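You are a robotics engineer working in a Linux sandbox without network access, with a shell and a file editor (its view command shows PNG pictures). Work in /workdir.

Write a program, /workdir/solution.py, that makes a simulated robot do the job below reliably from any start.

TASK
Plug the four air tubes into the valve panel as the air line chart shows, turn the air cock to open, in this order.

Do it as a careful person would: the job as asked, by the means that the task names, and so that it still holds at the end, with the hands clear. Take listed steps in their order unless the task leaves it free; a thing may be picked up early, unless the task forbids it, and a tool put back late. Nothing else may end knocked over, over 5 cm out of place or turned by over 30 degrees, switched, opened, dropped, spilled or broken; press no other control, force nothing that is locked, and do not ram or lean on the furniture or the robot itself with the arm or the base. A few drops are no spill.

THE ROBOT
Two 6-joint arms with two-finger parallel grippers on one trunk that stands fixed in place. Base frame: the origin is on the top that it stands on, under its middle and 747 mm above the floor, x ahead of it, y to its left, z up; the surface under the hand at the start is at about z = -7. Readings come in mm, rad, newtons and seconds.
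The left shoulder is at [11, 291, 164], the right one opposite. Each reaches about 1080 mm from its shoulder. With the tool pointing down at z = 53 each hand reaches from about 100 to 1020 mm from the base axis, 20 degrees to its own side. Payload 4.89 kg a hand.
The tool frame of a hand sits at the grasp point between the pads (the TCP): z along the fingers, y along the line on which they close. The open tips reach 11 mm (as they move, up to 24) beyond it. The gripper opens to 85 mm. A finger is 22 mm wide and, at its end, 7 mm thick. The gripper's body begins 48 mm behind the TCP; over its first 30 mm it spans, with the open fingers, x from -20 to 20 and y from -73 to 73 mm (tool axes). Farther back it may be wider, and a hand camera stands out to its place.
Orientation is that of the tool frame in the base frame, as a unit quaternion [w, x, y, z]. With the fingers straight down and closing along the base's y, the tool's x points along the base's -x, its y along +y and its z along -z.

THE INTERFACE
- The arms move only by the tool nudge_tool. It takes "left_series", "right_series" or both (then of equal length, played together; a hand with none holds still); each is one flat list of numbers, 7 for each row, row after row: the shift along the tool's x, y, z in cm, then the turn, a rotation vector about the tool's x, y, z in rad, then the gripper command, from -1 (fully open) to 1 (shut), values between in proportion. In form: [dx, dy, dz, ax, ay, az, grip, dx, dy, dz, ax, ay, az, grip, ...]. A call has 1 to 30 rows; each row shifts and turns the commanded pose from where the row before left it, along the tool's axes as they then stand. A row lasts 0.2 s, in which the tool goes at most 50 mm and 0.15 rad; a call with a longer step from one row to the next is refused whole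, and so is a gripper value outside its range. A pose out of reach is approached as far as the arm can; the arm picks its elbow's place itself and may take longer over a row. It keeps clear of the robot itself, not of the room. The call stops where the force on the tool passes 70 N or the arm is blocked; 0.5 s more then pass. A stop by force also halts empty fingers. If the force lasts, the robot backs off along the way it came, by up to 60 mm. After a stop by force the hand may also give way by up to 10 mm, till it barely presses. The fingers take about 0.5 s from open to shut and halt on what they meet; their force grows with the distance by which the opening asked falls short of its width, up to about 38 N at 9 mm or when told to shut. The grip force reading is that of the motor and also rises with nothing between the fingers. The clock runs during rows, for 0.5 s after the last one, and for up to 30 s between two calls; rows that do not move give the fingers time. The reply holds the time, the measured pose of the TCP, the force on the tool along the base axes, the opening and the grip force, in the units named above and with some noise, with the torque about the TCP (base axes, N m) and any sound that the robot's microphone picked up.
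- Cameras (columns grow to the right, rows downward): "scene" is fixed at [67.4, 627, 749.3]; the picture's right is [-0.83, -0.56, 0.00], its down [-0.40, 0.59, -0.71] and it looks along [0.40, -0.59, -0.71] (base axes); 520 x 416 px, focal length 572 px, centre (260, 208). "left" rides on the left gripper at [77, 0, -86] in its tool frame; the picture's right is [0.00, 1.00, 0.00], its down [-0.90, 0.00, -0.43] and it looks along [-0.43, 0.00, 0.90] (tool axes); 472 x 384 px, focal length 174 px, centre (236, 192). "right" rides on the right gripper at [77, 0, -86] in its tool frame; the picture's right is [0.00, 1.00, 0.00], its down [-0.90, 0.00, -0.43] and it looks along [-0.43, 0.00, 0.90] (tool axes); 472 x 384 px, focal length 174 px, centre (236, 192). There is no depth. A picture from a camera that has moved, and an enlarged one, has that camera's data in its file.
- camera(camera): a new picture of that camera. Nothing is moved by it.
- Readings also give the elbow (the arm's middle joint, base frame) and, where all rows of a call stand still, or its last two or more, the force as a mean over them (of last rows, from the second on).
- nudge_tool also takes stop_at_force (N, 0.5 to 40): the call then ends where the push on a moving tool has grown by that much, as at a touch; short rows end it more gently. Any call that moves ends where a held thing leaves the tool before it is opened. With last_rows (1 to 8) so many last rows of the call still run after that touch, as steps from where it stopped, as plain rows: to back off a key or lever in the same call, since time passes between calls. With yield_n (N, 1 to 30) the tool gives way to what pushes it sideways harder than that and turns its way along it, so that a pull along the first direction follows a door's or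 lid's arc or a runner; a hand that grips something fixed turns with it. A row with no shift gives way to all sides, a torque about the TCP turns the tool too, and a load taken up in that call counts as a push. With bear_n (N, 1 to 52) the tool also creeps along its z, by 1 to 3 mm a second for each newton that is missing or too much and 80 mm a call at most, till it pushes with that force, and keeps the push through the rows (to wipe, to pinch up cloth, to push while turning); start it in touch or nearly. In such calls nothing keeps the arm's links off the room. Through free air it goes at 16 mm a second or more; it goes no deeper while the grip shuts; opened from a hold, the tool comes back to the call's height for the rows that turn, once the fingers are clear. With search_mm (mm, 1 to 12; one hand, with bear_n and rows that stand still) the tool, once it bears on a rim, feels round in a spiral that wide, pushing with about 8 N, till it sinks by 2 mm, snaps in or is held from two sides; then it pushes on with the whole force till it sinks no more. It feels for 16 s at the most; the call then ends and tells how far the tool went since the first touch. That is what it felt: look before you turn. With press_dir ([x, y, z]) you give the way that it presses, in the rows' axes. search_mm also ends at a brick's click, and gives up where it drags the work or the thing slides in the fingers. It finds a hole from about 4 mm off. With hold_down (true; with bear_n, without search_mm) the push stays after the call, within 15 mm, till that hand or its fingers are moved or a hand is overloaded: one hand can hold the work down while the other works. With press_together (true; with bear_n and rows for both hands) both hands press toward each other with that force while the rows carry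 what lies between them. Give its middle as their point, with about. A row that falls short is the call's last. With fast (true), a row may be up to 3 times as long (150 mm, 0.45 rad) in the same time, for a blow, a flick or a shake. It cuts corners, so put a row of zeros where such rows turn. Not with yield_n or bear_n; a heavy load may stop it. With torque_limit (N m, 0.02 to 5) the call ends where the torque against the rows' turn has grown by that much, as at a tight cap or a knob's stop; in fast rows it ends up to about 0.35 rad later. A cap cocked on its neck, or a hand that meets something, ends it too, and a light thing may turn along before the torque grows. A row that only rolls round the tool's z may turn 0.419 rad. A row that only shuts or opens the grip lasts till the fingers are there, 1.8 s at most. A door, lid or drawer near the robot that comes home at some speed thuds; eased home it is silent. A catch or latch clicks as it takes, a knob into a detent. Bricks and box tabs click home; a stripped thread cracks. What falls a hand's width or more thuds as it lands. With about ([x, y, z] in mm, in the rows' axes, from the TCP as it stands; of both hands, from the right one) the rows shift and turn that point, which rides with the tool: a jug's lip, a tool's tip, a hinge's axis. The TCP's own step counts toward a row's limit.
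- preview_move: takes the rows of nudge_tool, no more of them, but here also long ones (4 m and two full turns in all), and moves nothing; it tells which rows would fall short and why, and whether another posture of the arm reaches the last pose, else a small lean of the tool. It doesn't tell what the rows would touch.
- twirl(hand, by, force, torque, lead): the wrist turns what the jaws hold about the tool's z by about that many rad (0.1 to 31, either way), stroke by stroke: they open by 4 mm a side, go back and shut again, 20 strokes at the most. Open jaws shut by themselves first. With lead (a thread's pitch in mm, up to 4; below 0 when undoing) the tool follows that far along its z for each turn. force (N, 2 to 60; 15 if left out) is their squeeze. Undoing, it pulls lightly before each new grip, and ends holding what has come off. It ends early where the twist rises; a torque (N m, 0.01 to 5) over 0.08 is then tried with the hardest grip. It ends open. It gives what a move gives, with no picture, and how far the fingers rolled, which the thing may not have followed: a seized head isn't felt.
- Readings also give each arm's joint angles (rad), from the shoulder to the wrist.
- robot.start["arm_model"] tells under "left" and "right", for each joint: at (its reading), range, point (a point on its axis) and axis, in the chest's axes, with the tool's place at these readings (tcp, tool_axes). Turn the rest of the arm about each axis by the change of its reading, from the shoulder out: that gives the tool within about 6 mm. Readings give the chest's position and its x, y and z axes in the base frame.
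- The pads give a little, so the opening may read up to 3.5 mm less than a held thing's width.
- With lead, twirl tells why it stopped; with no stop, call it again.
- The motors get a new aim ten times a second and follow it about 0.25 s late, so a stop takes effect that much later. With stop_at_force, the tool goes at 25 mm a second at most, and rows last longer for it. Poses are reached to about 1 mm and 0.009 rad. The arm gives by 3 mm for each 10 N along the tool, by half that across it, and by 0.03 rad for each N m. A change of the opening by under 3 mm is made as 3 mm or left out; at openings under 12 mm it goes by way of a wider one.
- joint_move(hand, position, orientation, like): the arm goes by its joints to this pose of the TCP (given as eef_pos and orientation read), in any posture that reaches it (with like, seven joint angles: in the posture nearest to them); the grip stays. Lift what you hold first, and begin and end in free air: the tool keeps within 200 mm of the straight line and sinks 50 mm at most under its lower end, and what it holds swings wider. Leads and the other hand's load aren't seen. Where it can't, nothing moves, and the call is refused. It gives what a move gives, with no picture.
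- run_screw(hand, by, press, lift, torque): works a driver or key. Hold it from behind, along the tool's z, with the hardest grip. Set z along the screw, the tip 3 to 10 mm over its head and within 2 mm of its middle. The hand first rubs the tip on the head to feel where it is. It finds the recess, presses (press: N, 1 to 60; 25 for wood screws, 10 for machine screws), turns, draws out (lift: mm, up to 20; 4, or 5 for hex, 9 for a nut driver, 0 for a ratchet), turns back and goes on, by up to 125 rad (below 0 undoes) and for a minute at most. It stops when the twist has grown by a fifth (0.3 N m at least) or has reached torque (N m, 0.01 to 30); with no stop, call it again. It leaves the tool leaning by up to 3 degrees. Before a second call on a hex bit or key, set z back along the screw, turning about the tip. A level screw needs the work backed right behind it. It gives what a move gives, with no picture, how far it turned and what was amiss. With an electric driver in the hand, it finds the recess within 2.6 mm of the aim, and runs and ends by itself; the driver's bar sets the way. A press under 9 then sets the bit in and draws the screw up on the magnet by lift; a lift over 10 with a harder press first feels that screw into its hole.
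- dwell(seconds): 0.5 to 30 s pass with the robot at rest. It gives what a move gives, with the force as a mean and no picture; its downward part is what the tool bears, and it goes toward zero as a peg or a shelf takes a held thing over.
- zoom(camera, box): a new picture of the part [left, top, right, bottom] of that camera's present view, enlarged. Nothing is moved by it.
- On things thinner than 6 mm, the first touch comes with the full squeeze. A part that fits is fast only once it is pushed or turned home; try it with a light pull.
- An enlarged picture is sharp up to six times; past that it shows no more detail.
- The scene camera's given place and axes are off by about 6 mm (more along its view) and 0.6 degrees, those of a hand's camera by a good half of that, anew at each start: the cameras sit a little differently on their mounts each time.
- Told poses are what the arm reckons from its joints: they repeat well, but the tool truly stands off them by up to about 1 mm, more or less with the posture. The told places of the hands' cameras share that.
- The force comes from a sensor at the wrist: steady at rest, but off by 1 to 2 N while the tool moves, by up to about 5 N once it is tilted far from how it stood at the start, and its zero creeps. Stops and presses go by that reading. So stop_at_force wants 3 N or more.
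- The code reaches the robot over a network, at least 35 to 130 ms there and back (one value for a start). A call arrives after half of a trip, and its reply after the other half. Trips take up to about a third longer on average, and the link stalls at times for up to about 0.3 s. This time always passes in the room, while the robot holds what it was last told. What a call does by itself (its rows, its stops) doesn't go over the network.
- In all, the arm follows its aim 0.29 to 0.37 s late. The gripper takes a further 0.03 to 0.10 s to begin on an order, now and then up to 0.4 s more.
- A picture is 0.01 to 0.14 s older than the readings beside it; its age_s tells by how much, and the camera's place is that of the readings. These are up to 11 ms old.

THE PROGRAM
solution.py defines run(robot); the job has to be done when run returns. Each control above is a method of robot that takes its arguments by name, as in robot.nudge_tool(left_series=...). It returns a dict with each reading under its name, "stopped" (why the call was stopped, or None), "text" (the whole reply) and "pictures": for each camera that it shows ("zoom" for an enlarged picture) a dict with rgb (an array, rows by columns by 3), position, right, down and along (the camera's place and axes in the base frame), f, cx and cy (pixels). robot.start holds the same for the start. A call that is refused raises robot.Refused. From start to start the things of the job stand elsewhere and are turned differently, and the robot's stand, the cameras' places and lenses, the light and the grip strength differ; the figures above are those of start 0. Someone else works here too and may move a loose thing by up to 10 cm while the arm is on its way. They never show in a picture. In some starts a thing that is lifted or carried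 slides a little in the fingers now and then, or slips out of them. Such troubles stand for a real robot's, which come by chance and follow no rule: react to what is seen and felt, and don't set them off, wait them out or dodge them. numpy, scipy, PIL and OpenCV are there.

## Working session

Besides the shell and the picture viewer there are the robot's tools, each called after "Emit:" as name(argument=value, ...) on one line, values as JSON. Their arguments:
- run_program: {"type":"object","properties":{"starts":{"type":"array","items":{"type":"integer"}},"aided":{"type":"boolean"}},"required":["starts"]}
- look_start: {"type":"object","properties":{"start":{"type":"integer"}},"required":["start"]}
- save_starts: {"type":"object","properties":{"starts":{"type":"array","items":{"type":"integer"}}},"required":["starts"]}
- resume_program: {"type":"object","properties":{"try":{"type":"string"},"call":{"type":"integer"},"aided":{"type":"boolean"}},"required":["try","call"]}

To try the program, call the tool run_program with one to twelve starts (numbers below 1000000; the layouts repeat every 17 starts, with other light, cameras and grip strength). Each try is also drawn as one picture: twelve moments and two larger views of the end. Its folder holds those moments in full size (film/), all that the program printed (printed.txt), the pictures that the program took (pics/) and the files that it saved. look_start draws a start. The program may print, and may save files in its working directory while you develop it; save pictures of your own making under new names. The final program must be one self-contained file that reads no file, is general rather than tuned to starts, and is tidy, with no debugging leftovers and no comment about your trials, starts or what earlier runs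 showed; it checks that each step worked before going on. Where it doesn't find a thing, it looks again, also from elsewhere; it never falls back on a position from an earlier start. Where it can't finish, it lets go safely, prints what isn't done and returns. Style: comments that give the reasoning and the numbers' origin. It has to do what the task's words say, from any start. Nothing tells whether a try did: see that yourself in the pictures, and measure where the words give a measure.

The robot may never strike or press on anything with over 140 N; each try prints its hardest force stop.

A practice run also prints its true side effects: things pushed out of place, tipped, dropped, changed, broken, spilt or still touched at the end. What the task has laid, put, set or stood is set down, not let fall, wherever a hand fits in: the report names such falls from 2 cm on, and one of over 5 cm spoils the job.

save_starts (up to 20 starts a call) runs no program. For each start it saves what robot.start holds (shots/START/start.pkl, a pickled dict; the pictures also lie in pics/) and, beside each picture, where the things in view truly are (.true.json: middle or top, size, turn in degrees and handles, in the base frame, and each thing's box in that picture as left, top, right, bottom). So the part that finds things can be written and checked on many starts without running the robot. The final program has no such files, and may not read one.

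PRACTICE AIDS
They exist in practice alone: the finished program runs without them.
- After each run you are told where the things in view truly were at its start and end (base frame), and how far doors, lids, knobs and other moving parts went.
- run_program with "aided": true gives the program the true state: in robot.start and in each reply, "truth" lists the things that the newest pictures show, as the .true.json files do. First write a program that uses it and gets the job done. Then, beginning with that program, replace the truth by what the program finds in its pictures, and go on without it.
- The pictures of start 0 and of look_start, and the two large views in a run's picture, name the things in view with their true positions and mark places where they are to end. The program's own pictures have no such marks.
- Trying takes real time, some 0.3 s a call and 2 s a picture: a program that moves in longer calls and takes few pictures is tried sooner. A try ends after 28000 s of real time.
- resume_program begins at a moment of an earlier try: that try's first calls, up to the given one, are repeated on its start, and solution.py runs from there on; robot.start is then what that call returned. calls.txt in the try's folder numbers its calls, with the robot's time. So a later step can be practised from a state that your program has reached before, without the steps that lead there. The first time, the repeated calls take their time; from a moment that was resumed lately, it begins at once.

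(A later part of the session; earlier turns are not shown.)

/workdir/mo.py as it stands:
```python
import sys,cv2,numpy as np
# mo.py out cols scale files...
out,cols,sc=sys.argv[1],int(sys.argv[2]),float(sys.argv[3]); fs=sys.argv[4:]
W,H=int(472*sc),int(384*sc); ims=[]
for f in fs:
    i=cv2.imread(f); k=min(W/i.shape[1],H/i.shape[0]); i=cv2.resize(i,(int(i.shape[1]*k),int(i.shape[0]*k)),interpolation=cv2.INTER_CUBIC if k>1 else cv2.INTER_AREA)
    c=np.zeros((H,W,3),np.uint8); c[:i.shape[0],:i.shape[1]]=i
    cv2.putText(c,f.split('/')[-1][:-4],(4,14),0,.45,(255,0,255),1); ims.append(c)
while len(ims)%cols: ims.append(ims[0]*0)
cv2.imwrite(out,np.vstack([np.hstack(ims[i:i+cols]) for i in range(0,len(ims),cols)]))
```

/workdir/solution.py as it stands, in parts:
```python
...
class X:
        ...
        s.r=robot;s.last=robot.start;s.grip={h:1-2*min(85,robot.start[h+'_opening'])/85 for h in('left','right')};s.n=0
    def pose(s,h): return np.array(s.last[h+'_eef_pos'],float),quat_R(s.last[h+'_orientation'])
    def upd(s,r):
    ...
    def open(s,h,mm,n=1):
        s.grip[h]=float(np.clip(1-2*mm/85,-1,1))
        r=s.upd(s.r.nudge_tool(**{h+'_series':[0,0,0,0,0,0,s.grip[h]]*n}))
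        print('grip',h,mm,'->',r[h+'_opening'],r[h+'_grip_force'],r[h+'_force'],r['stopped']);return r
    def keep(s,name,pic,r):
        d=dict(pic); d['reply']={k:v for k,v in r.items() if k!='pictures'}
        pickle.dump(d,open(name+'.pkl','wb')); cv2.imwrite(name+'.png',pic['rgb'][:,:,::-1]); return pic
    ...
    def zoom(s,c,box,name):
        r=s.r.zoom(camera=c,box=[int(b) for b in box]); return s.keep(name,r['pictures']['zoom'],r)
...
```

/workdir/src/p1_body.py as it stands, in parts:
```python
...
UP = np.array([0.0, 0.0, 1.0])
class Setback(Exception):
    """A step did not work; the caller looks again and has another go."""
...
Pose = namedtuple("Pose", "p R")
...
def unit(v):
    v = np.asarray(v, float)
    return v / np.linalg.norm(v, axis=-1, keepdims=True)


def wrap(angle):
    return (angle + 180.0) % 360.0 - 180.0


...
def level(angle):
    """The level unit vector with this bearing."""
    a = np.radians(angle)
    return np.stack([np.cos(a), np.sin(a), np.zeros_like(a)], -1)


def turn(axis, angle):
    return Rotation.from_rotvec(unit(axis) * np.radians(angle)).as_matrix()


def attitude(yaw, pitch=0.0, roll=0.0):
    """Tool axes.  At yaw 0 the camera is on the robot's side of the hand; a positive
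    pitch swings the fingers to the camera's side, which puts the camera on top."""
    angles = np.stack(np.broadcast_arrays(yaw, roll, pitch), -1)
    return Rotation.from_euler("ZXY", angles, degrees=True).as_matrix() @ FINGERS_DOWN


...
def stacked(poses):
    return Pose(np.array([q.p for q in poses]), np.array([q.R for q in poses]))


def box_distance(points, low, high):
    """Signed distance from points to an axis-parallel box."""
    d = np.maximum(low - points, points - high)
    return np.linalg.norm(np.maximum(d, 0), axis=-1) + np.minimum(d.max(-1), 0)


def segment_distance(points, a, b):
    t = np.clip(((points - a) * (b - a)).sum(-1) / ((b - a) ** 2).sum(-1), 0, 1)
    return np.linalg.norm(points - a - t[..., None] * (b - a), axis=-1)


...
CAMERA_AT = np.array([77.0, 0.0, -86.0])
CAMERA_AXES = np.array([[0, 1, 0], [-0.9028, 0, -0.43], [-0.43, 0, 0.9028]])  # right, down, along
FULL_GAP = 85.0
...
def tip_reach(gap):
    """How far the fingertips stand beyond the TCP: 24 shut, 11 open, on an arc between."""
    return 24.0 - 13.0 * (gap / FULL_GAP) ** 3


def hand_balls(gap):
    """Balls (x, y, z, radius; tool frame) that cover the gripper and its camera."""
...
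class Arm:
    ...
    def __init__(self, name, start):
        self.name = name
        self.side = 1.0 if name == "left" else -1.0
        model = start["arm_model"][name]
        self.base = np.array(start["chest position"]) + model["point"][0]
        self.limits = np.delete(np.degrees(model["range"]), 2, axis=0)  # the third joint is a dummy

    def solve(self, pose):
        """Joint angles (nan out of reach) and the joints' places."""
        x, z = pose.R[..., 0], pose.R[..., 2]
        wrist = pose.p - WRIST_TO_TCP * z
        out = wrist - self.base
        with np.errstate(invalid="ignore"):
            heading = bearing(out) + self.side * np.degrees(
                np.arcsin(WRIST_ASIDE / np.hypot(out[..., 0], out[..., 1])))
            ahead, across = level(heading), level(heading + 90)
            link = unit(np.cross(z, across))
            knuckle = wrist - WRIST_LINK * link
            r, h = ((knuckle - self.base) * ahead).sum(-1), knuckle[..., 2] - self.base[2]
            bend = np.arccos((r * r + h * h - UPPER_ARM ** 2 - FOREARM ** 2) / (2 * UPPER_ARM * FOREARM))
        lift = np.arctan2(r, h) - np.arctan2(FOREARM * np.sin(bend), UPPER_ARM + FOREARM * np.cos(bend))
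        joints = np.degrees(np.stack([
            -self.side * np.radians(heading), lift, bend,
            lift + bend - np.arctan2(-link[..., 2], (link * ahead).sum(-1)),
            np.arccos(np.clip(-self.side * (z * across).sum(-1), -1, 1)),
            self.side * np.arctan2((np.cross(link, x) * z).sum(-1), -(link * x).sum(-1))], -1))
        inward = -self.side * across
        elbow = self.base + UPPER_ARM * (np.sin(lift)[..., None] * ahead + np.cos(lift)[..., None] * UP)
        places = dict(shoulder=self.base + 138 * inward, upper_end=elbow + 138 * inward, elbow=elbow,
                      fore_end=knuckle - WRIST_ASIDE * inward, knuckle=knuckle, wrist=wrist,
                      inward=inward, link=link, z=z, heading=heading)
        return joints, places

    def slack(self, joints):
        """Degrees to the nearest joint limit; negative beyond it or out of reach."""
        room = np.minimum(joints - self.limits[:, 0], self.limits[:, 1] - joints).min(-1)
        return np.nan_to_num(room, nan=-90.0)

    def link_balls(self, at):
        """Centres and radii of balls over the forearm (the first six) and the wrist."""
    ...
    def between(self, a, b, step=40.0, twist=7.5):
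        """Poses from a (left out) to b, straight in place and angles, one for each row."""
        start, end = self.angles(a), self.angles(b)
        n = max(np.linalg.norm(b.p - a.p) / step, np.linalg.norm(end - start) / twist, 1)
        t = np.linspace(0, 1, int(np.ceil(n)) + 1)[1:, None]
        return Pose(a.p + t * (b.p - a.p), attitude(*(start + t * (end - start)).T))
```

```bash
cd /workdir; cat > src/p2_room.py <<'E'


# --------------------------------------------------------------------------- the room

class Panel:
    """The valve panel.  Its own frame: x toward the chart, y along the row toward port A,
    z up, origin amid the mouths of ports 1 to 4.  The sizes were measured in close
    pictures of a panel with a port pitch of 35.4; `scale` fits them to the one at hand."""

    PORTS = {"A": (11.8, 187.4), "B": (11.8, 113.4), "1": (0, 53.1), "2": (0, 17.7),
             "3": (0, -17.7), "4": (0, -53.1), "C": (11.8, -113.4), "D": (11.8, -187.4)}
    MOUTH_HEIGHT = 51.8     # of all ports, over the table
    RING_RADIUS = 4.6       # the bright rim of a port's bore
    COCK = (45.5, -276.1, -7.0)     # where the lever meets its axis
    LEVER = (17.0, 62.0)    # the red sleeve, from the axis
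    PLATE = ((-44, -331, -60), (68, 254, -46))
    BLOCK = ((-15, -75, -50), (57, 75, -19))
    CYLINDERS = (((-3, 101, -50), (28, 200, -18)), ((-3, -200, -50), (28, -101, -18)))
    FITTINGS = (((30, -65, -20), (55, 65, -3)),         # solenoids
                ((4, 200, -38), (20, 230, -22)), ((4, -230, -38), (20, -200, -22)),     # rods
                ((41, -260, -40), (51, -75, -28)),      # pipe
                ((34, -298, -50), (57, -254, -3)), ((-20, -282, -11), (46, -270, -3)))  # cock, lever

    def __init__(self, origin, yaw, scale=1.0):
        self.origin, self.yaw, self.scale = np.array(origin, float), yaw, scale
        self.axes = turn(UP, yaw)
        self.ports = {name: self.place((x, y, 0)) for name, (x, y) in self.PORTS.items()}

    def place(self, local):
        return self.origin + self.scale * np.asarray(local, float) @ self.axes.T

    def local(self, points):
        return (points - self.origin) @ self.axes / self.scale

    def distance(self, points):
        q = self.local(points)
        boxes = [self.PLATE, self.BLOCK, *self.CYLINDERS, *self.FITTINGS]
        boxes += [((x - 8, y - 8, -20), (x + 8, y + 8, 0)) for x, y in self.PORTS.values()]
        return self.scale * np.min([box_distance(q, *np.array(b, float)) for b in boxes], 0)


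class Chart:
    """The chart, a tent of card.  Its own frame: x into it, y to the left along its face,
    z up, origin on the table amid its front edge; sizes are parts of its width."""

    DEPTH, HEIGHT, RIDGE = 0.46, 0.632, 0.33

    def __init__(self, origin, yaw, width):
        self.origin, self.yaw, self.width = np.array(origin, float), yaw, width
        self.axes = turn(UP, yaw)

    def on_face(self, left, up):
        """The point of the face this far left of its middle and this far up it (0 to 1)."""
        left, up = np.broadcast_arrays(left, up)
        return self.origin + self.width * np.stack([self.RIDGE * up, left, self.HEIGHT * up], -1) @ self.axes.T

    def distance(self, points):
        q = (points - self.origin) @ self.axes
        face = q @ unit([-self.HEIGHT, 0, self.RIDGE])
        d = np.stack([np.maximum(face, -q[..., 0]), np.abs(q[..., 1]) - self.width / 2,
                      q[..., 2] - self.HEIGHT * self.width], -1)
        return np.linalg.norm(np.maximum(d, 0), axis=-1) + np.minimum(d.max(-1), 0)


class Room:
    """What the arms must keep clear of, as far as it is known yet."""

    def __init__(self):
        self.table = -5.0       # the robot stands on it, on plates of about this height
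        self.panel = None
        self.chart = None
        self.seated = {}        # port name: colour of the plug in it

    def fixed_distance(self, points):
        """To the trunk, the chart and the wall behind it."""
        trunk = np.minimum(segment_distance(points, np.zeros(3), 170 * UP) - 60,
                           segment_distance(points, 170 * UP, np.array([-330.0, 0, 900])) - 45)
        if self.chart is None:
            # The chart stands somewhere beyond the tubes and is lower than the hands start.
            unknown = box_distance(points, np.array([340.0, -900, -50]), np.array([1200.0, 900, 290]))
            return np.minimum(trunk, unknown)
        wall = self.chart.DEPTH * self.chart.width - (points - self.chart.origin) @ self.chart.axes[:, 0]
        return np.minimum(np.minimum(trunk, wall), self.chart.distance(points))

    def low_distance(self, points):
        """To the table and the panel."""
        d = points[..., 2] - self.table
        return d if self.panel is None else np.minimum(d, self.panel.distance(points))

    def arch_distance(self, points):
        """To the space in which the tubes that are plugged in may stand."""
        if not self.seated:
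            return np.full(points.shape[:-1], np.inf)
        along = [Panel.PORTS[name][1] for name in self.seated]
        return box_distance(self.panel.local(points), np.array([-70, min(along) - 25, -50]),
                            np.array([35, max(along) + 25, 175]))


# --------------------------------------------------------------------------- pictures

class Picture:
    """A picture with its camera, whose mount can be corrected afterwards."""

    def __init__(self, data, hand):
        self.rgb, self.f, self.hand, self.gap = data["rgb"], data["f"], hand, hand.gap
        self.centre = np.array([data["cx"], data["cy"]]) - 0.5  # cx and cy count from a pixel's edge
        self.told_at = np.array(data["position"], float)
        self.told_axes = np.array([data["right"], data["down"], data["along"]], float)
        R = self.told_axes.T @ CAMERA_AXES
        self.tool = Pose(self.told_at - R @ CAMERA_AT, R)
        self.remount(hand.mount)

    def remount(self, mount):
        """mount: the camera's shift (mm) and turn (degrees) on the hand, in the tool's axes."""
        self.at = self.told_at + self.tool.R @ mount[:3]
        self.axes = Rotation.from_rotvec(self.tool.R @ np.radians(mount[3:])).apply(self.told_axes)
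        return self

    def project(self, points):
        q = (points - self.at) @ self.axes.T
        return self.centre + self.f * q[..., :2] / np.maximum(q[..., 2:], 1.0)

    def ray(self, pixels):
        q = (np.asarray(pixels, float) - self.centre) / self.f
        return unit(np.concatenate([q, np.ones_like(q[..., :1])], -1) @ self.axes)

    def on_level(self, pixels, z):
        ray = self.ray(pixels)
        return self.at + ray * (z - self.at[2]) / ray[..., 2:]

    def sample(self, image, points, outside=0.0):
        """The image's values where these points appear."""
        uv = self.project(points).astype(np.float32)
        rows = uv if uv.ndim == 3 else uv.reshape(1, -1, 2)
        values = cv2.remap(image, rows, None, cv2.INTER_LINEAR, borderMode=cv2.BORDER_CONSTANT,
                           borderValue=(outside,) * 4)
        return values.reshape(uv.shape[:-1] + image.shape[2:])

    def unhidden(self):
        """1 where the hand's own fingers and body are not in the way."""
        mask = np.ones(self.rgb.shape[:2], np.uint8)
        tip, half = tip_reach(self.gap), self.gap / 2
        parts = [[(x, y, z) for x in (-22, 22) for y in (-45, 45) for z in (-47, -75)]]
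        for s in (-1, 1):
            parts.append([(x, s * y, z) for x in (-12, 12) for y, z in
                          ((half - 1, tip + 1), (half + 9, tip + 1), (half - 1, tip - 45), (half + 18, tip - 45))])
            parts.append([(x, s * y, z) for x in (-20, 20) for y, z in
                          ((half, tip - 40), (half + 30, tip - 36), (0.3 * half, -70), (78, -70))])
        for corners in parts:
            uv = self.project(self.tool.p + np.array(corners, float) @ self.tool.R.T)
            cv2.fillConvexPoly(mask, cv2.convexHull(np.round(uv).astype(np.int32)), 0)
        return mask.astype(np.float32)


def level_grid(centre, half_x, half_y, step, axes=np.eye(3)):
    """Points of a level rectangle, rows along the first axis and columns along the second."""
    x, y = np.meshgrid(np.arange(-half_x, half_x + step / 2, step),
                       np.arange(-half_y, half_y + step / 2, step), indexing="ij")
    return centre + x[..., None] * axes[:, 0] + y[..., None] * axes[:, 1]


# --------------------------------------------------------------------------- moving a hand

class Hand(Arm):
    """One arm with its gripper and camera."""

    def __init__(self, name, robot, readings, room):
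        super().__init__(name, robot.start)
        self.robot, self.readings, self.room = robot, readings, room
        self.gap = FULL_GAP         # the opening asked for
        self.mount = np.zeros(6)
        self.other = None
        # It waits high up at its own side, within the space in which the hands start.
        self.rest = Pose(np.array([400.0, self.side * 400, 400]), attitude(0))

    def read(self, what):
        return np.array(self.readings[f"{self.name}_{what}"], float)

    @property
    def pose(self):
        w, x, y, z = self.read("orientation")
        return Pose(self.read("eef_pos"), Rotation.from_quat([x, y, z, w]).as_matrix())

    @property
    def opening(self):
        return float(self.read("opening"))

    def balls(self, pose, gap):
        """Joint angles, and centres and radii of balls over the links and over the hand."""
        joints, at = self.solve(pose)
        hand = hand_balls(gap)
        centres = pose.p[..., None, :] + hand[:, :3] @ np.swapaxes(pose.R, -1, -2)
        return joints, at, self.link_balls(at), (centres, hand[:, 3])

    def clearance(self, pose, gap=None, working=False):
        """Room to spare (mm) at each pose, beyond a safe margin; negative where it won't do.
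        A working hand may go among the tubes and put its fingertips to the table or the panel."""
        room = self.room
        gap = self.opening if gap is None else gap
        joints, at, (links, link_r), (hand, hand_r) = self.balls(pose, gap)
        points, radii = np.concatenate([links, hand], -2), np.concatenate([link_r, hand_r])
        margin = np.concatenate([np.full(len(link_r), 12.0), np.full(len(hand_r), 3.0 if working else 20.0)])
        low_margin = np.where(working & (radii < 15), -np.inf, margin)
        spare = np.minimum(room.fixed_distance(points) - margin, room.low_distance(points) - low_margin)
        if not working:
            spare = np.minimum(spare, room.arch_distance(points))
        for arm in (self, self.other):
            spare = np.minimum(spare, segment_distance(points, arm.base - 170 * UP, arm.base + 10 * UP) - 80)
        # Wrist and hand against the arm's own upper arm, the hand also against its forearm.
        shoulder, upper_end, elbow, fore_end = (
            at[k][..., None, :] for k in ("shoulder", "upper_end", "elbow", "fore_end"))
        far, n = points[..., 6:, :], len(link_r)
        spare[..., 6:] = np.minimum(spare[..., 6:], np.minimum(
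            segment_distance(far, shoulder, upper_end) - 62, segment_distance(far, shoulder, self.base) - 70))
        spare[..., n:] = np.minimum(spare[..., n:], segment_distance(hand, elbow, fore_end) - 52)
        _, _, *others = self.other.balls(self.other.pose, self.other.opening)
        for centres, r in others:
            apart = np.linalg.norm(points[..., None, :] - centres[r > 15], axis=-1) - r[r > 15]
            spare = np.minimum(spare, apart.min(-1) - 30)
        # A degree of room in a joint is counted as 3 mm, and 4 degrees are kept in hand.
        return np.minimum(np.nan_to_num((spare - radii).min(-1), nan=-300), 3 * (self.slack(joints) - 4))

    def route(self, start, goal, gap=None):
        """The shortest of some simple ways (straight, or by one or two high points) that is clear."""
        def raised(pose, z, angles=None):
            R = pose.R if angles is None else attitude(*angles)
            return Pose(np.array([*pose.p[:2], max(z, pose.p[2])]), R)

        def length(way):
            return sum(len(self.between(a, b).p) for a, b in zip([start] + way, way))

        yaws = self.angles(start)[0], self.angles(goal)[0]
        ways = [[]]
        for z in (140, 240, 340, 400):
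            ways += [[raised(start, z)], [raised(goal, z)], [raised(start, z), raised(goal, z)],
                     [raised(start, z, (yaws[0], 0, 0)), raised(goal, z, (yaws[1], 0, 0))]]
            for x, y in ((330, 0), (380, 250 * self.side), (420, -100 * self.side)):
                hub = Pose(np.array([x, y, z], float), attitude(np.mean(yaws)))
                ways += [[hub], [raised(start, z), hub, raised(goal, z)]]
        # Near its ends a way may be as tight as the ends themselves are.
        ends = [(end.p, min(0.0, self.clearance(end, gap) - 2)) for end in (start, goal)]
        for way in sorted((w + [goal] for w in ways), key=length):
            for a, b in zip([start] + way, way):
                poses = self.between(a, b, 20, 6)
                least = np.min([np.minimum(0, tight + 0.15 * np.linalg.norm(poses.p - p, axis=-1))
                                for p, tight in ends], 0)
                if np.any(self.clearance(poses, gap) < least) or np.any(self.clearance(poses, gap, True) < -3):
                    break
            else:
                return way
        return None

    def send(self, rows, **options):
        """Play rows of a shift (mm) and a turn (rad) in the tool's axes; gives the last reply."""
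        grip = float(np.clip(1 - 2 * self.gap / FULL_GAP, -1, 1))
        for i in range(0, len(rows), 30):
            series = [float(v) for row in rows[i:i + 30] for v in (*np.divide(row[:3], 10), *row[3:], grip)]
            reply = self.robot.nudge_tool(**{f"{self.name}_series": series}, **options)
            self.readings.update(reply)
            if reply["stopped"]:
                break
        return reply

    def move(self, *goals, step=40.0, twist=7.5, **options):
        """Go straight through these poses; step and twist are those of a row (0.2 s)."""
        rows, now = [], self.pose
        for goal in goals:
            for p, R in zip(*self.between(now, goal, step, twist)):
                rows.append([*((p - now.p) @ now.R), *Rotation.from_matrix(now.R.T @ R).as_rotvec()])
                now = Pose(p, R)
        return self.send(rows, **options)

    def off_by(self, goal):
        """How far the tool is from a pose, a degree counted as a millimetre."""
        now = self.pose
        return max(np.linalg.norm(goal.p - now.p), np.degrees(Rotation.from_matrix(now.R.T @ goal.R).magnitude()))

    def reach(self, *goals, within=3.0, **options):
        """Move, and make sure that the hand has arrived."""
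        reply = self.move(*goals, **options)
        if not reply["stopped"] and within < self.off_by(goals[-1]) < 25:
            reply = self.move(goals[-1], step=10)
        if reply["stopped"] or self.off_by(goals[-1]) > max(within, 3.0):
            raise Setback(f"the {self.name} hand did not arrive: {reply['stopped'] or 'it fell short'}")

    def travel(self, goal, **options):
        way = self.route(self.pose, goal)
        if way is None:
            raise Setback(f"no clear way for the {self.name} hand")
        self.reach(*way, **options)

    def set_gap(self, gap):
        self.gap = gap
        return self.send([[0] * 6])

    def park(self):
        if self.off_by(self.rest) > 10:
            self.travel(self.rest, within=10)

    def snap(self, target=None, half=None):
        """A picture: all of the view, or as much as shows `half` mm above and below the target."""
        if target is None:
            return Picture(self.robot.camera(camera=self.name)["pictures"][self.name], self)
        lens, pose = self.robot.start["pictures"][self.name], self.pose
        q = CAMERA_AXES @ ((target - pose.p) @ pose.R - CAMERA_AT - self.mount[:3])
        size = np.array(lens["rgb"].shape[1::-1])
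        reach = size / 2 * np.clip(lens["f"] * half / q[2] / (size[1] / 2), 1 / 6, 0.9)
        middle = np.clip([lens["cx"], lens["cy"]] + lens["f"] * q[:2] / q[2], reach, size - reach)
        box = [int(round(v)) for v in (*(middle - reach), *(middle + reach))]
        return Picture(self.robot.zoom(camera=self.name, box=box)["pictures"]["zoom"], self)

    @staticmethod
    def eye_pose(eye, target, yaw, inward):
        """The pose with the camera at `eye` that has the target `inward` degrees from the tool's z,
        toward the fingers.  The fingertips are at 31, the picture's upper edge at -22."""
        sight = unit(target - eye)
        top = unit(-level(yaw) + (level(yaw) @ sight) * sight)
        c, s = np.cos(np.radians(inward)), np.sin(np.radians(inward))
        x, z = c * top - s * sight, c * sight + s * top
        R = np.column_stack([x, np.cross(z, x), z])
        return Pose(eye - R @ CAMERA_AT, R)

    def go_to_first(self, poses):
        """Go to the first of these poses that is clear and can be reached; tells whether there was one."""
        poses = list(poses)
        spare = self.clearance(stacked(poses))
        for pose in [q for q, s in zip(poses, spare) if s > 0][:6]:
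            way = self.route(self.pose, pose)
            if way:
                self.reach(*way, within=10)
                return True
        return False
E
cat > src/p3_panel.py <<'E'


# --------------------------------------------------------------------------- finding the panel

def ramp(x, zero, one):
    return np.clip((x - zero) / (one - zero), 0, 1)


def hue_and_saturation(rgb):
    hsv = cv2.cvtColor(cv2.GaussianBlur(rgb.astype(np.float32) / 255, (0, 0), 0.6), cv2.COLOR_RGB2HSV)
    return hsv[..., 0], hsv[..., 1], hsv[..., 2]


def plate_orange(rgb):
    hue, saturation, value = hue_and_saturation(rgb)
    return ramp(np.abs(wrap(hue - 15)), 18, 12) * ramp(saturation, 0.5, 0.62) * ramp(value, 0.12, 0.2)


def find_plate(picture, table):
    """The panel, to some mm, by matching its orange plate with the grey parts left out."""
    step, z = 3.0, table + 6
    orange = (2 * plate_orange(picture.rgb) - 0.6) * picture.unhidden()
    grid = level_grid(np.array([picture.at[0], picture.at[1], z]), 420, 600, step)
    seen = picture.sample(orange.astype(np.float32), grid)
    around = level_grid(np.zeros(3), 270, 390, step)
    best = (0.0, None)
    for yaw in np.arange(-45, 45.1, 1.5):   # its labels face the robot
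        q = around @ turn(UP, yaw)
        inside = [box_distance(q[..., :2], *np.array(b, float)[:, :2])
                  for b in (Panel.PLATE, Panel.BLOCK, *Panel.CYLINDERS)]
        model = np.where((inside[0] < 0) & (np.min(inside[1:], 0) > 0), 1.0, -1.0 * (inside[0] < 15))
        match = cv2.matchTemplate(seen, model.astype(np.float32), cv2.TM_CCORR) / np.abs(model).sum()
        i, j = np.unravel_index(match.argmax(), match.shape)
        if match[i, j] > best[0]:
            best = (match[i, j], Panel(grid[i, j] - around[0, 0] + (Panel.MOUTH_HEIGHT - 6) * UP, yaw))
    return best[1] if best[0] > 0.3 else None


def find_ring(picture, near, reach, scale):
    """The pixel at the middle of the port's bright rim within `reach` mm of `near`, or None."""
    step, radius = 0.25, Panel.RING_RADIUS * scale
    grid = level_grid(near, reach + 8, reach + 8, step)
    # In the logarithm of brightness the rim stands out as much in shade as in light.
    patch = picture.sample(np.log(picture.rgb.astype(np.float32).mean(2) + 25), grid, np.nan)
    angles = np.linspace(0, 2 * np.pi, 24, endpoint=False)
    spokes = np.stack([np.cos(angles), np.sin(angles)], -1) / step
    n = int(8 / step)

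    def around(r):
        return np.array([patch[n + i:len(patch) - n + i, n + j:len(patch) - n + j]
                         for i, j in np.round(r * spokes).astype(int)])

    rim = around(radius)
    # The collet outside the rim is always dark; the bore inside may catch the light.
    ridge = np.minimum(rim - around(radius + 1.5), rim - around(radius - 1.3) + 0.1)
    score = np.nan_to_num(np.sort(np.nan_to_num(ridge, nan=-1), 0)[3:12].mean(0))
    if score.max() < 0.12:
        return None
    middle = np.array(np.unravel_index(score.argmax(), score.shape), float) + n
    radii = radius + np.linspace(-0.9, 0.9, 19)
    for _ in range(3):
        profile = ndimage.map_coordinates(np.nan_to_num(patch), (middle + radii[:, None, None] * spokes).T, order=1)
        weight = np.maximum(profile - 0.5 * (profile.max(1) + profile[:, [0, -1]].max(1))[:, None], 0) + 1e-6
        off = (weight * radii).sum(1) / weight.sum(1)
        middle += 2 * ((off - off.mean())[:, None] * spokes).mean(0)
    return picture.project(grid[0, 0] + step * np.array([*middle, 0]))


def fit_panel(panel, sightings, hands):
    """Fit the panel and both cameras' mounts to rings seen from many sides, as
    (picture, port name, pixel).  Gives the panel and the misses in mm."""
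    sigma = np.array([3.5] * 3 + [0.35] * 3)    # how far a camera is said to sit off its mount

    def misses(x):
        trial = Panel(x[:3], x[3], x[4] / 100)
        for picture in {s[0] for s in sightings}:
            picture.remount(x[5:].reshape(2, 6)[hands.index(picture.hand)])
        return np.array([(picture.project(trial.ports[name]) - pixel)
                         * np.linalg.norm(trial.ports[name] - picture.at) / picture.f
                         for picture, name, pixel in sightings])

    def residuals(x):
        # Told poses are good to about 0.4 mm; the height is held loosely until two views fix it.
        return np.concatenate([misses(x).ravel() / 0.4, (x[5:].reshape(2, 6) / sigma).ravel(),
                               [(x[2] - panel.origin[2]) / 10, (x[4] - 100) / 6]])

    start = np.concatenate([panel.origin, [panel.yaw, 100 * panel.scale], *(h.mount for h in hands)])
    x = least_squares(residuals, start, loss="soft_l1", f_scale=2.0).x
    for hand, mount in zip(hands, x[5:].reshape(2, 6)):
        hand.mount = mount
    return Panel(x[:3], x[3], x[4] / 100), np.linalg.norm(misses(x), axis=1)
E
cat > src/p6_job.py <<'E'


# --------------------------------------------------------------------------- the job

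class Job:
    def __init__(self, robot):
        self.robot, self.room, self.readings = robot, Room(), dict(robot.start)
        self.hands = [Hand(name, robot, self.readings, self.room) for name in ("left", "right")]
        self.hands[0].other, self.hands[1].other = self.hands[::-1]

    def take_turn(self, hand):
        """Make way for this hand."""
        hand.other.park()
        return hand

    def rise(self):
        """Straight up from wherever the hands start, over all that stands on the table, then to rest."""
        for hand in self.hands:
            pose = hand.pose
            hand.reach(Pose(np.array([*pose.p[:2], hand.rest.p[2]]), pose.R), hand.rest, within=10)

    def find_panel(self):
        for hand, eye in ((self.hands[0], (260, 30, 470)), (self.hands[1], (260, -60, 520)),
                          (self.hands[0], (330, 200, 560))):
            self.take_turn(hand)
            eye = np.array(eye, float)
            if hand.go_to_first(hand.eye_pose(eye, eye * [1, 1, 0], yaw, 0) for yaw in (0, 20, -20)):
                self.room.panel = find_plate(hand.snap(), self.room.table)
                if self.room.panel:
                    return
        raise Setback("the valve panel was not found")

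    def sight_ports(self, hand, names, yaw, lean, sightings, reach):
        """Look at these ports between the open fingers, the sight leaning toward the camera's side."""
        panel = self.room.panel
        target = np.mean([panel.ports[name] for name in names], 0)
        poses = []
        for distance, swing, part in itertools.product((190, 220), (0, 20, -20, 40, -40), (1, 0.5)):
            bearing_ = panel.yaw + yaw + swing
            sight = np.cos(np.radians(part * lean)) * UP - np.sin(np.radians(part * lean)) * level(bearing_)
            poses.append(hand.eye_pose(target + distance * sight, target, bearing_, 22))
        if not hand.go_to_first(poses):
            return
        picture = hand.snap(target, 80)
        for name in names:
            pixel = find_ring(picture, panel.ports[name], reach, panel.scale)
            if pixel is not None:
                sightings.append((picture, name, pixel))

    def measure_ports(self):
        """Place the ports to a fraction of a mm.  A camera sits some mm off its told place, so
        each hand looks from several sides, which tells its mount apart from the ports' places."""
        sightings = []
        for hand, cylinder in zip(self.hands, ("AB", "CD")):
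            self.take_turn(hand)
            views = [("1234", 50, 0), ("1234", -20, -18), ("1234", -95, 15), (cylinder, -130, 10), ("1234", -170, 35)]
            for i, (names, yaw, lean) in enumerate(views):
                self.sight_ports(hand, names, hand.side * yaw, lean, sightings, 14 if i < 2 else 8)
                if sightings:
                    self.room.panel, miss = fit_panel(self.room.panel, sightings, self.hands)
                    print(hand.name, names, len(sightings), self.room.panel.origin.round(1), round(self.room.panel.yaw, 2), round(self.room.panel.scale, 4), hand.mount.round(2), miss.max().round(2), miss.mean().round(2))
        self.room.table = self.room.panel.origin[2] - Panel.MOUTH_HEIGHT * self.room.panel.scale
E
cat > src/dev_log.py <<'E'


# ---- development only: log every call and reply
import pickle as _pk, time as _time, traceback as _tb
class Logged:
    def __init__(s, robot):
        s._r = robot; s.start = robot.start; s.Refused = robot.Refused; s.log = [('start', {}, robot.start)]; s.t0 = _time.time(); s.truth = robot.start.get('truth')
    def __getattr__(s, name):
        f = getattr(s._r, name)
        def call(**k):
            r = f(**k); s.log.append((name, k, r))
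            if r.get('truth') is not None: s.truth = r['truth']
            return r
        return call
    def save(s):
        _pk.dump(s.log, open('log.pkl', 'wb')); print('real time', round(_time.time() - s.t0), 'cpu', round(_time.process_time()))
E
cat > e5.py <<'E'
def run(robot):
    robot=Logged(robot)
    try:
        job=Job(robot); job.rise(); job.find_panel(); P=job.room.panel; print('plate',P.origin.round(1),P.yaw)
        h=job.hands[0]
        T=P.place((330,0,40))
        for a in (110,-110):
            eye=P.place((60,a,400))
            print(h.go_to_first(h.eye_pose(eye,T,P.yaw+y,5) for y in (0,20,-20))); h.snap(T,300)
            T2=P.place((170,a*1.3,-50)); h.snap(T2,170)
        ch=[t for r in robot.log for t in r[2].get('truth',[]) if t['name']=='air line chart'][0]
        yaw=ch['yaw']+90; job.room.chart=Chart(np.array([*ch['centre'][:2],ch['foot_top_z'][0]])-level(np.array(yaw))*ch['size'][1]/2,yaw,ch['size'][0])
        job.measure_ports()
        print('cock',job.room.panel.place(Panel.COCK).round(1),'table',job.room.table,ch['foot_top_z'][0],[t['pivot'] for r in robot.log for t in r[2].get('truth',[]) if t['name']=='air cock'][0])
        h=job.hands[1]
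        pl={(t['name'],tuple(t['centre'])) for r in robot.log for t in r[2].get('truth',[]) if 'plug' in t['name']}
        for col in('blue','yellow','red','green'):
            c=np.array(min((p for n,p in pl if n.startswith(col)),key=lambda p:p[1]))
            for dx in (-50,30):
                if h.go_to_first(h.eye_pose(c+[dx,0,d],c,y,12) for d in (180,230,280) for y in (90,60,120,30)): h.snap(c,45)
    finally: robot.save()
E
cat src/p1_body.py src/p2_room.py src/p3_panel.py src/p6_job.py src/dev_log.py e5.py > solution.py
```

```text
(no output)
```

Emit:
run_program(starts=[11], aided=true)

```text
start 11: the program crashed; ended at 28 s after 20 calls; force stops 0; side effects: none; picture: runs/007_start11/film.png
truly, at the start (base frame, mm): blue air tube middle [186.0, 109.0, 4.0]; blue air plug middle [65.0, 271.0, 7.0], turned 37.0 degrees; blue air plug middle [302.0, -57.0, 7.0], turned -147.0 degrees; yellow air tube middle [326.0, -7.0, 6.0]; yellow air plug middle [254.0, 179.0, 7.0], turned 8.0 degrees; yellow air plug middle [440.0, -171.0, 7.0], turned -137.0 degrees; red air tube middle [264.0, 82.0, 4.0]; red air plug middle [138.0, 240.0, 7.0], turned 127.0 degrees; red air plug middle [405.0, -62.0, 7.0], turned 151.0 degrees; green air tube middle [251.0, 147.0, 5.0]; green air plug middle [142.0, 317.0, 7.0], turned -144.0 degrees; green air plug middle [339.0, -34.0, 7.0], turned 1.0 degrees; air cock middle [275.0, -239.0, 46.0], turned to 0.0 degrees (shut 0.0, open 90.0); air line chart middle [444.0, 224.0, 141.0], turned -59.0 degrees
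truly, at the end (base frame, mm): blue air tube middle [186.0, 109.0, 4.0]; blue air plug middle [65.0, 271.0, 7.0], turned 37.0 degrees; blue air plug middle [302.0, -57.0, 7.0], turned -147.0 degrees; yellow air tube middle [326.0, -7.0, 6.0]; yellow air plug middle [254.0, 179.0, 7.0], turned 8.0 degrees; yellow air plug middle [440.0, -171.0, 7.0], turned -137.0 degrees; red air tube middle [264.0, 82.0, 4.0]; red air plug middle [138.0, 240.0, 7.0], turned 127.0 degrees; red air plug middle [405.0, -62.0, 7.0], turned 151.0 degrees; green air tube middle [251.0, 147.0, 5.0]; green air plug middle [142.0, 317.0, 7.0], turned -144.0 degrees; green air plug middle [339.0, -34.0, 7.0], turned 1.0 degrees; air cock middle [275.0, -239.0, 46.0], turned to 0.0 degrees (shut 0.0, open 90.0); air line chart middle [444.0, 224.0, 141.0], turned -59.0 degrees
truly, parts that move: air cock turns from 0 (shut) to 90 (open) degrees: 0 at the start, 0 to 0 on the way, 0 at the end
plate [115.7 -13.5  46.8] 31.5
True
True
left 1234 4 [110.9  -4.6  48.6] 31.61 1.0122 [-0.08  0.    0.21 -0.   -0.   -0.  ] 0.02 0.01
left 1234 8 [109.4  -2.6  54.4] 31.6 0.9845 [-0.9   2.26 -0.64 -0.07 -0.04 -0.03] 0.05 0.03
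left 1234 12 [109.4  -2.6  54.7] 31.6 0.9859 [-0.73  2.17 -0.96 -0.08 -0.03 -0.04] 0.11 0.05
left AB 14 [109.1  -2.5  55. ] 31.54 1.0399 [  3.3    1.94 -10.51  -0.13  -0.02  -0.  ] 0.41 0.16
left 1234 18 [109.2  -2.6  53.9] 31.67 1.0397 [ 2.72  2.11 -9.55 -0.   -0.02 -0.08] 0.43 0.27
real time 26 cpu 3
Traceback (most recent call last):
  File "solution.py", line 684, in run
    job.measure_ports()
    ~~~~~~~~~~~~~~~~~^^
  File "solution.py", line 648, in measure_ports
    self.take_turn(hand)
    ~~~~~~~~~~~~~~^^^^^^
  File "solution.py", line 606, in take_turn
    hand.other.park()
    ~~~~~~~~~~~~~~~^^
  File "solution.py", line 468, in park
    self.travel(self.rest, within=10)
    ~~~~~~~~~~~^^^^^^^^^^^^^^^^^^^^^^
  File "solution.py", line 459, in travel
    raise Setback(f"no clear way for the {self.name} hand")
<run_path>.Setback: no clear way for the left hand
```

```bash
cd /workdir; python - <<'E'
import re
s=open('src/p3_panel.py').read()
a=s.index('def fit_panel')
s=s[:a]+'''def fit_panel(panel, sightings, hands):
    """Fit the panel, each of its ports and both cameras' mounts to rings seen from many
    sides, as (picture, port name, pixel).  Gives the panel and the misses in mm."""
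    sigma = np.array([3.5] * 3 + [0.35] * 3)    # how far a camera is said to sit off its mount

    def unpack(x):
        return Panel(x[:3], x[3], x[4] / 100, x[17:].reshape(-1, 2)), x[5:17].reshape(2, 6)

    def misses(x):
        trial, mounts = unpack(x)
        for picture in {s[0] for s in sightings}:
            picture.remount(mounts[hands.index(picture.hand)])
        return np.array([(picture.project(trial.ports[name]) - pixel)
                         * np.linalg.norm(trial.ports[name] - picture.at) / picture.f
                         for picture, name, pixel in sightings])

    def residuals(x):
        # Told poses are good to about 0.4 mm; the height is held loosely until two views fix it;
        # the ports keep to their rows but may be spaced otherwise along them.
        return np.concatenate([misses(x).ravel() / 0.4, (x[5:17].reshape(2, 6) / sigma).ravel(),
                               [(x[2] - panel.origin[2]) / 10, (x[4] - 100) / 6],
                               (x[17:].reshape(-1, 2) / [1.0, 3.0]).ravel()])

    start = np.concatenate([panel.origin, [panel.yaw, 100 * panel.scale], *(h.mount for h in hands), np.zeros(16)])
    x = least_squares(residuals, start, loss="soft_l1", f_scale=2.0).x
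    fitted, mounts = unpack(x)
    for hand, mount in zip(hands, mounts):
        hand.mount = mount
    return fitted, np.linalg.norm(misses(x), axis=1)
'''
open('src/p3_panel.py','w').write(s)
s=open('src/p2_room.py').read()
s=s.replace('''    def __init__(self, origin, yaw, scale=1.0):
        self.origin, self.yaw, self.scale = np.array(origin, float), yaw, scale
        self.axes = turn(UP, yaw)
        self.ports = {name: self.place((x, y, 0)) for name, (x, y) in self.PORTS.items()}
''','''    def __init__(self, origin, yaw, scale=1.0, port_shifts=np.zeros((8, 2))):
        self.origin, self.yaw, self.scale = np.array(origin, float), yaw, scale
        self.axes = turn(UP, yaw)
        self.ports = {name: self.place((*(at + shift), 0))
                      for (name, at), shift in zip(self.PORTS.items(), port_shifts)}
''')
s=s.replace("wall = self.chart.DEPTH * self.chart.width - (points","wall = self.chart.DEPTH * self.chart.width + 50 - (points")
s=s.replace("np.array([400.0, self.side * 400, 400])","np.array([360.0, self.side * 380, 400])")
open('src/p2_room.py','w').write(s)
s=open('e5.py').read()
s=s.replace("        h=job.hands[1]\n","        P=job.room.panel; print({k:(P.local(v)*P.scale)[:2].round(1).tolist() for k,v in P.ports.items()})\n        h=job.hands[1]\n")
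open('e5.py','w').write(s)
E
cat src/p1_body.py src/p2_room.py src/p3_panel.py src/p6_job.py src/dev_log.py e5.py > solution.py; python mo.py v/a.png 4 1.0 $(ls runs/007_start11/pics/*.png | tail -n +4)
```

```text
(no output)
```

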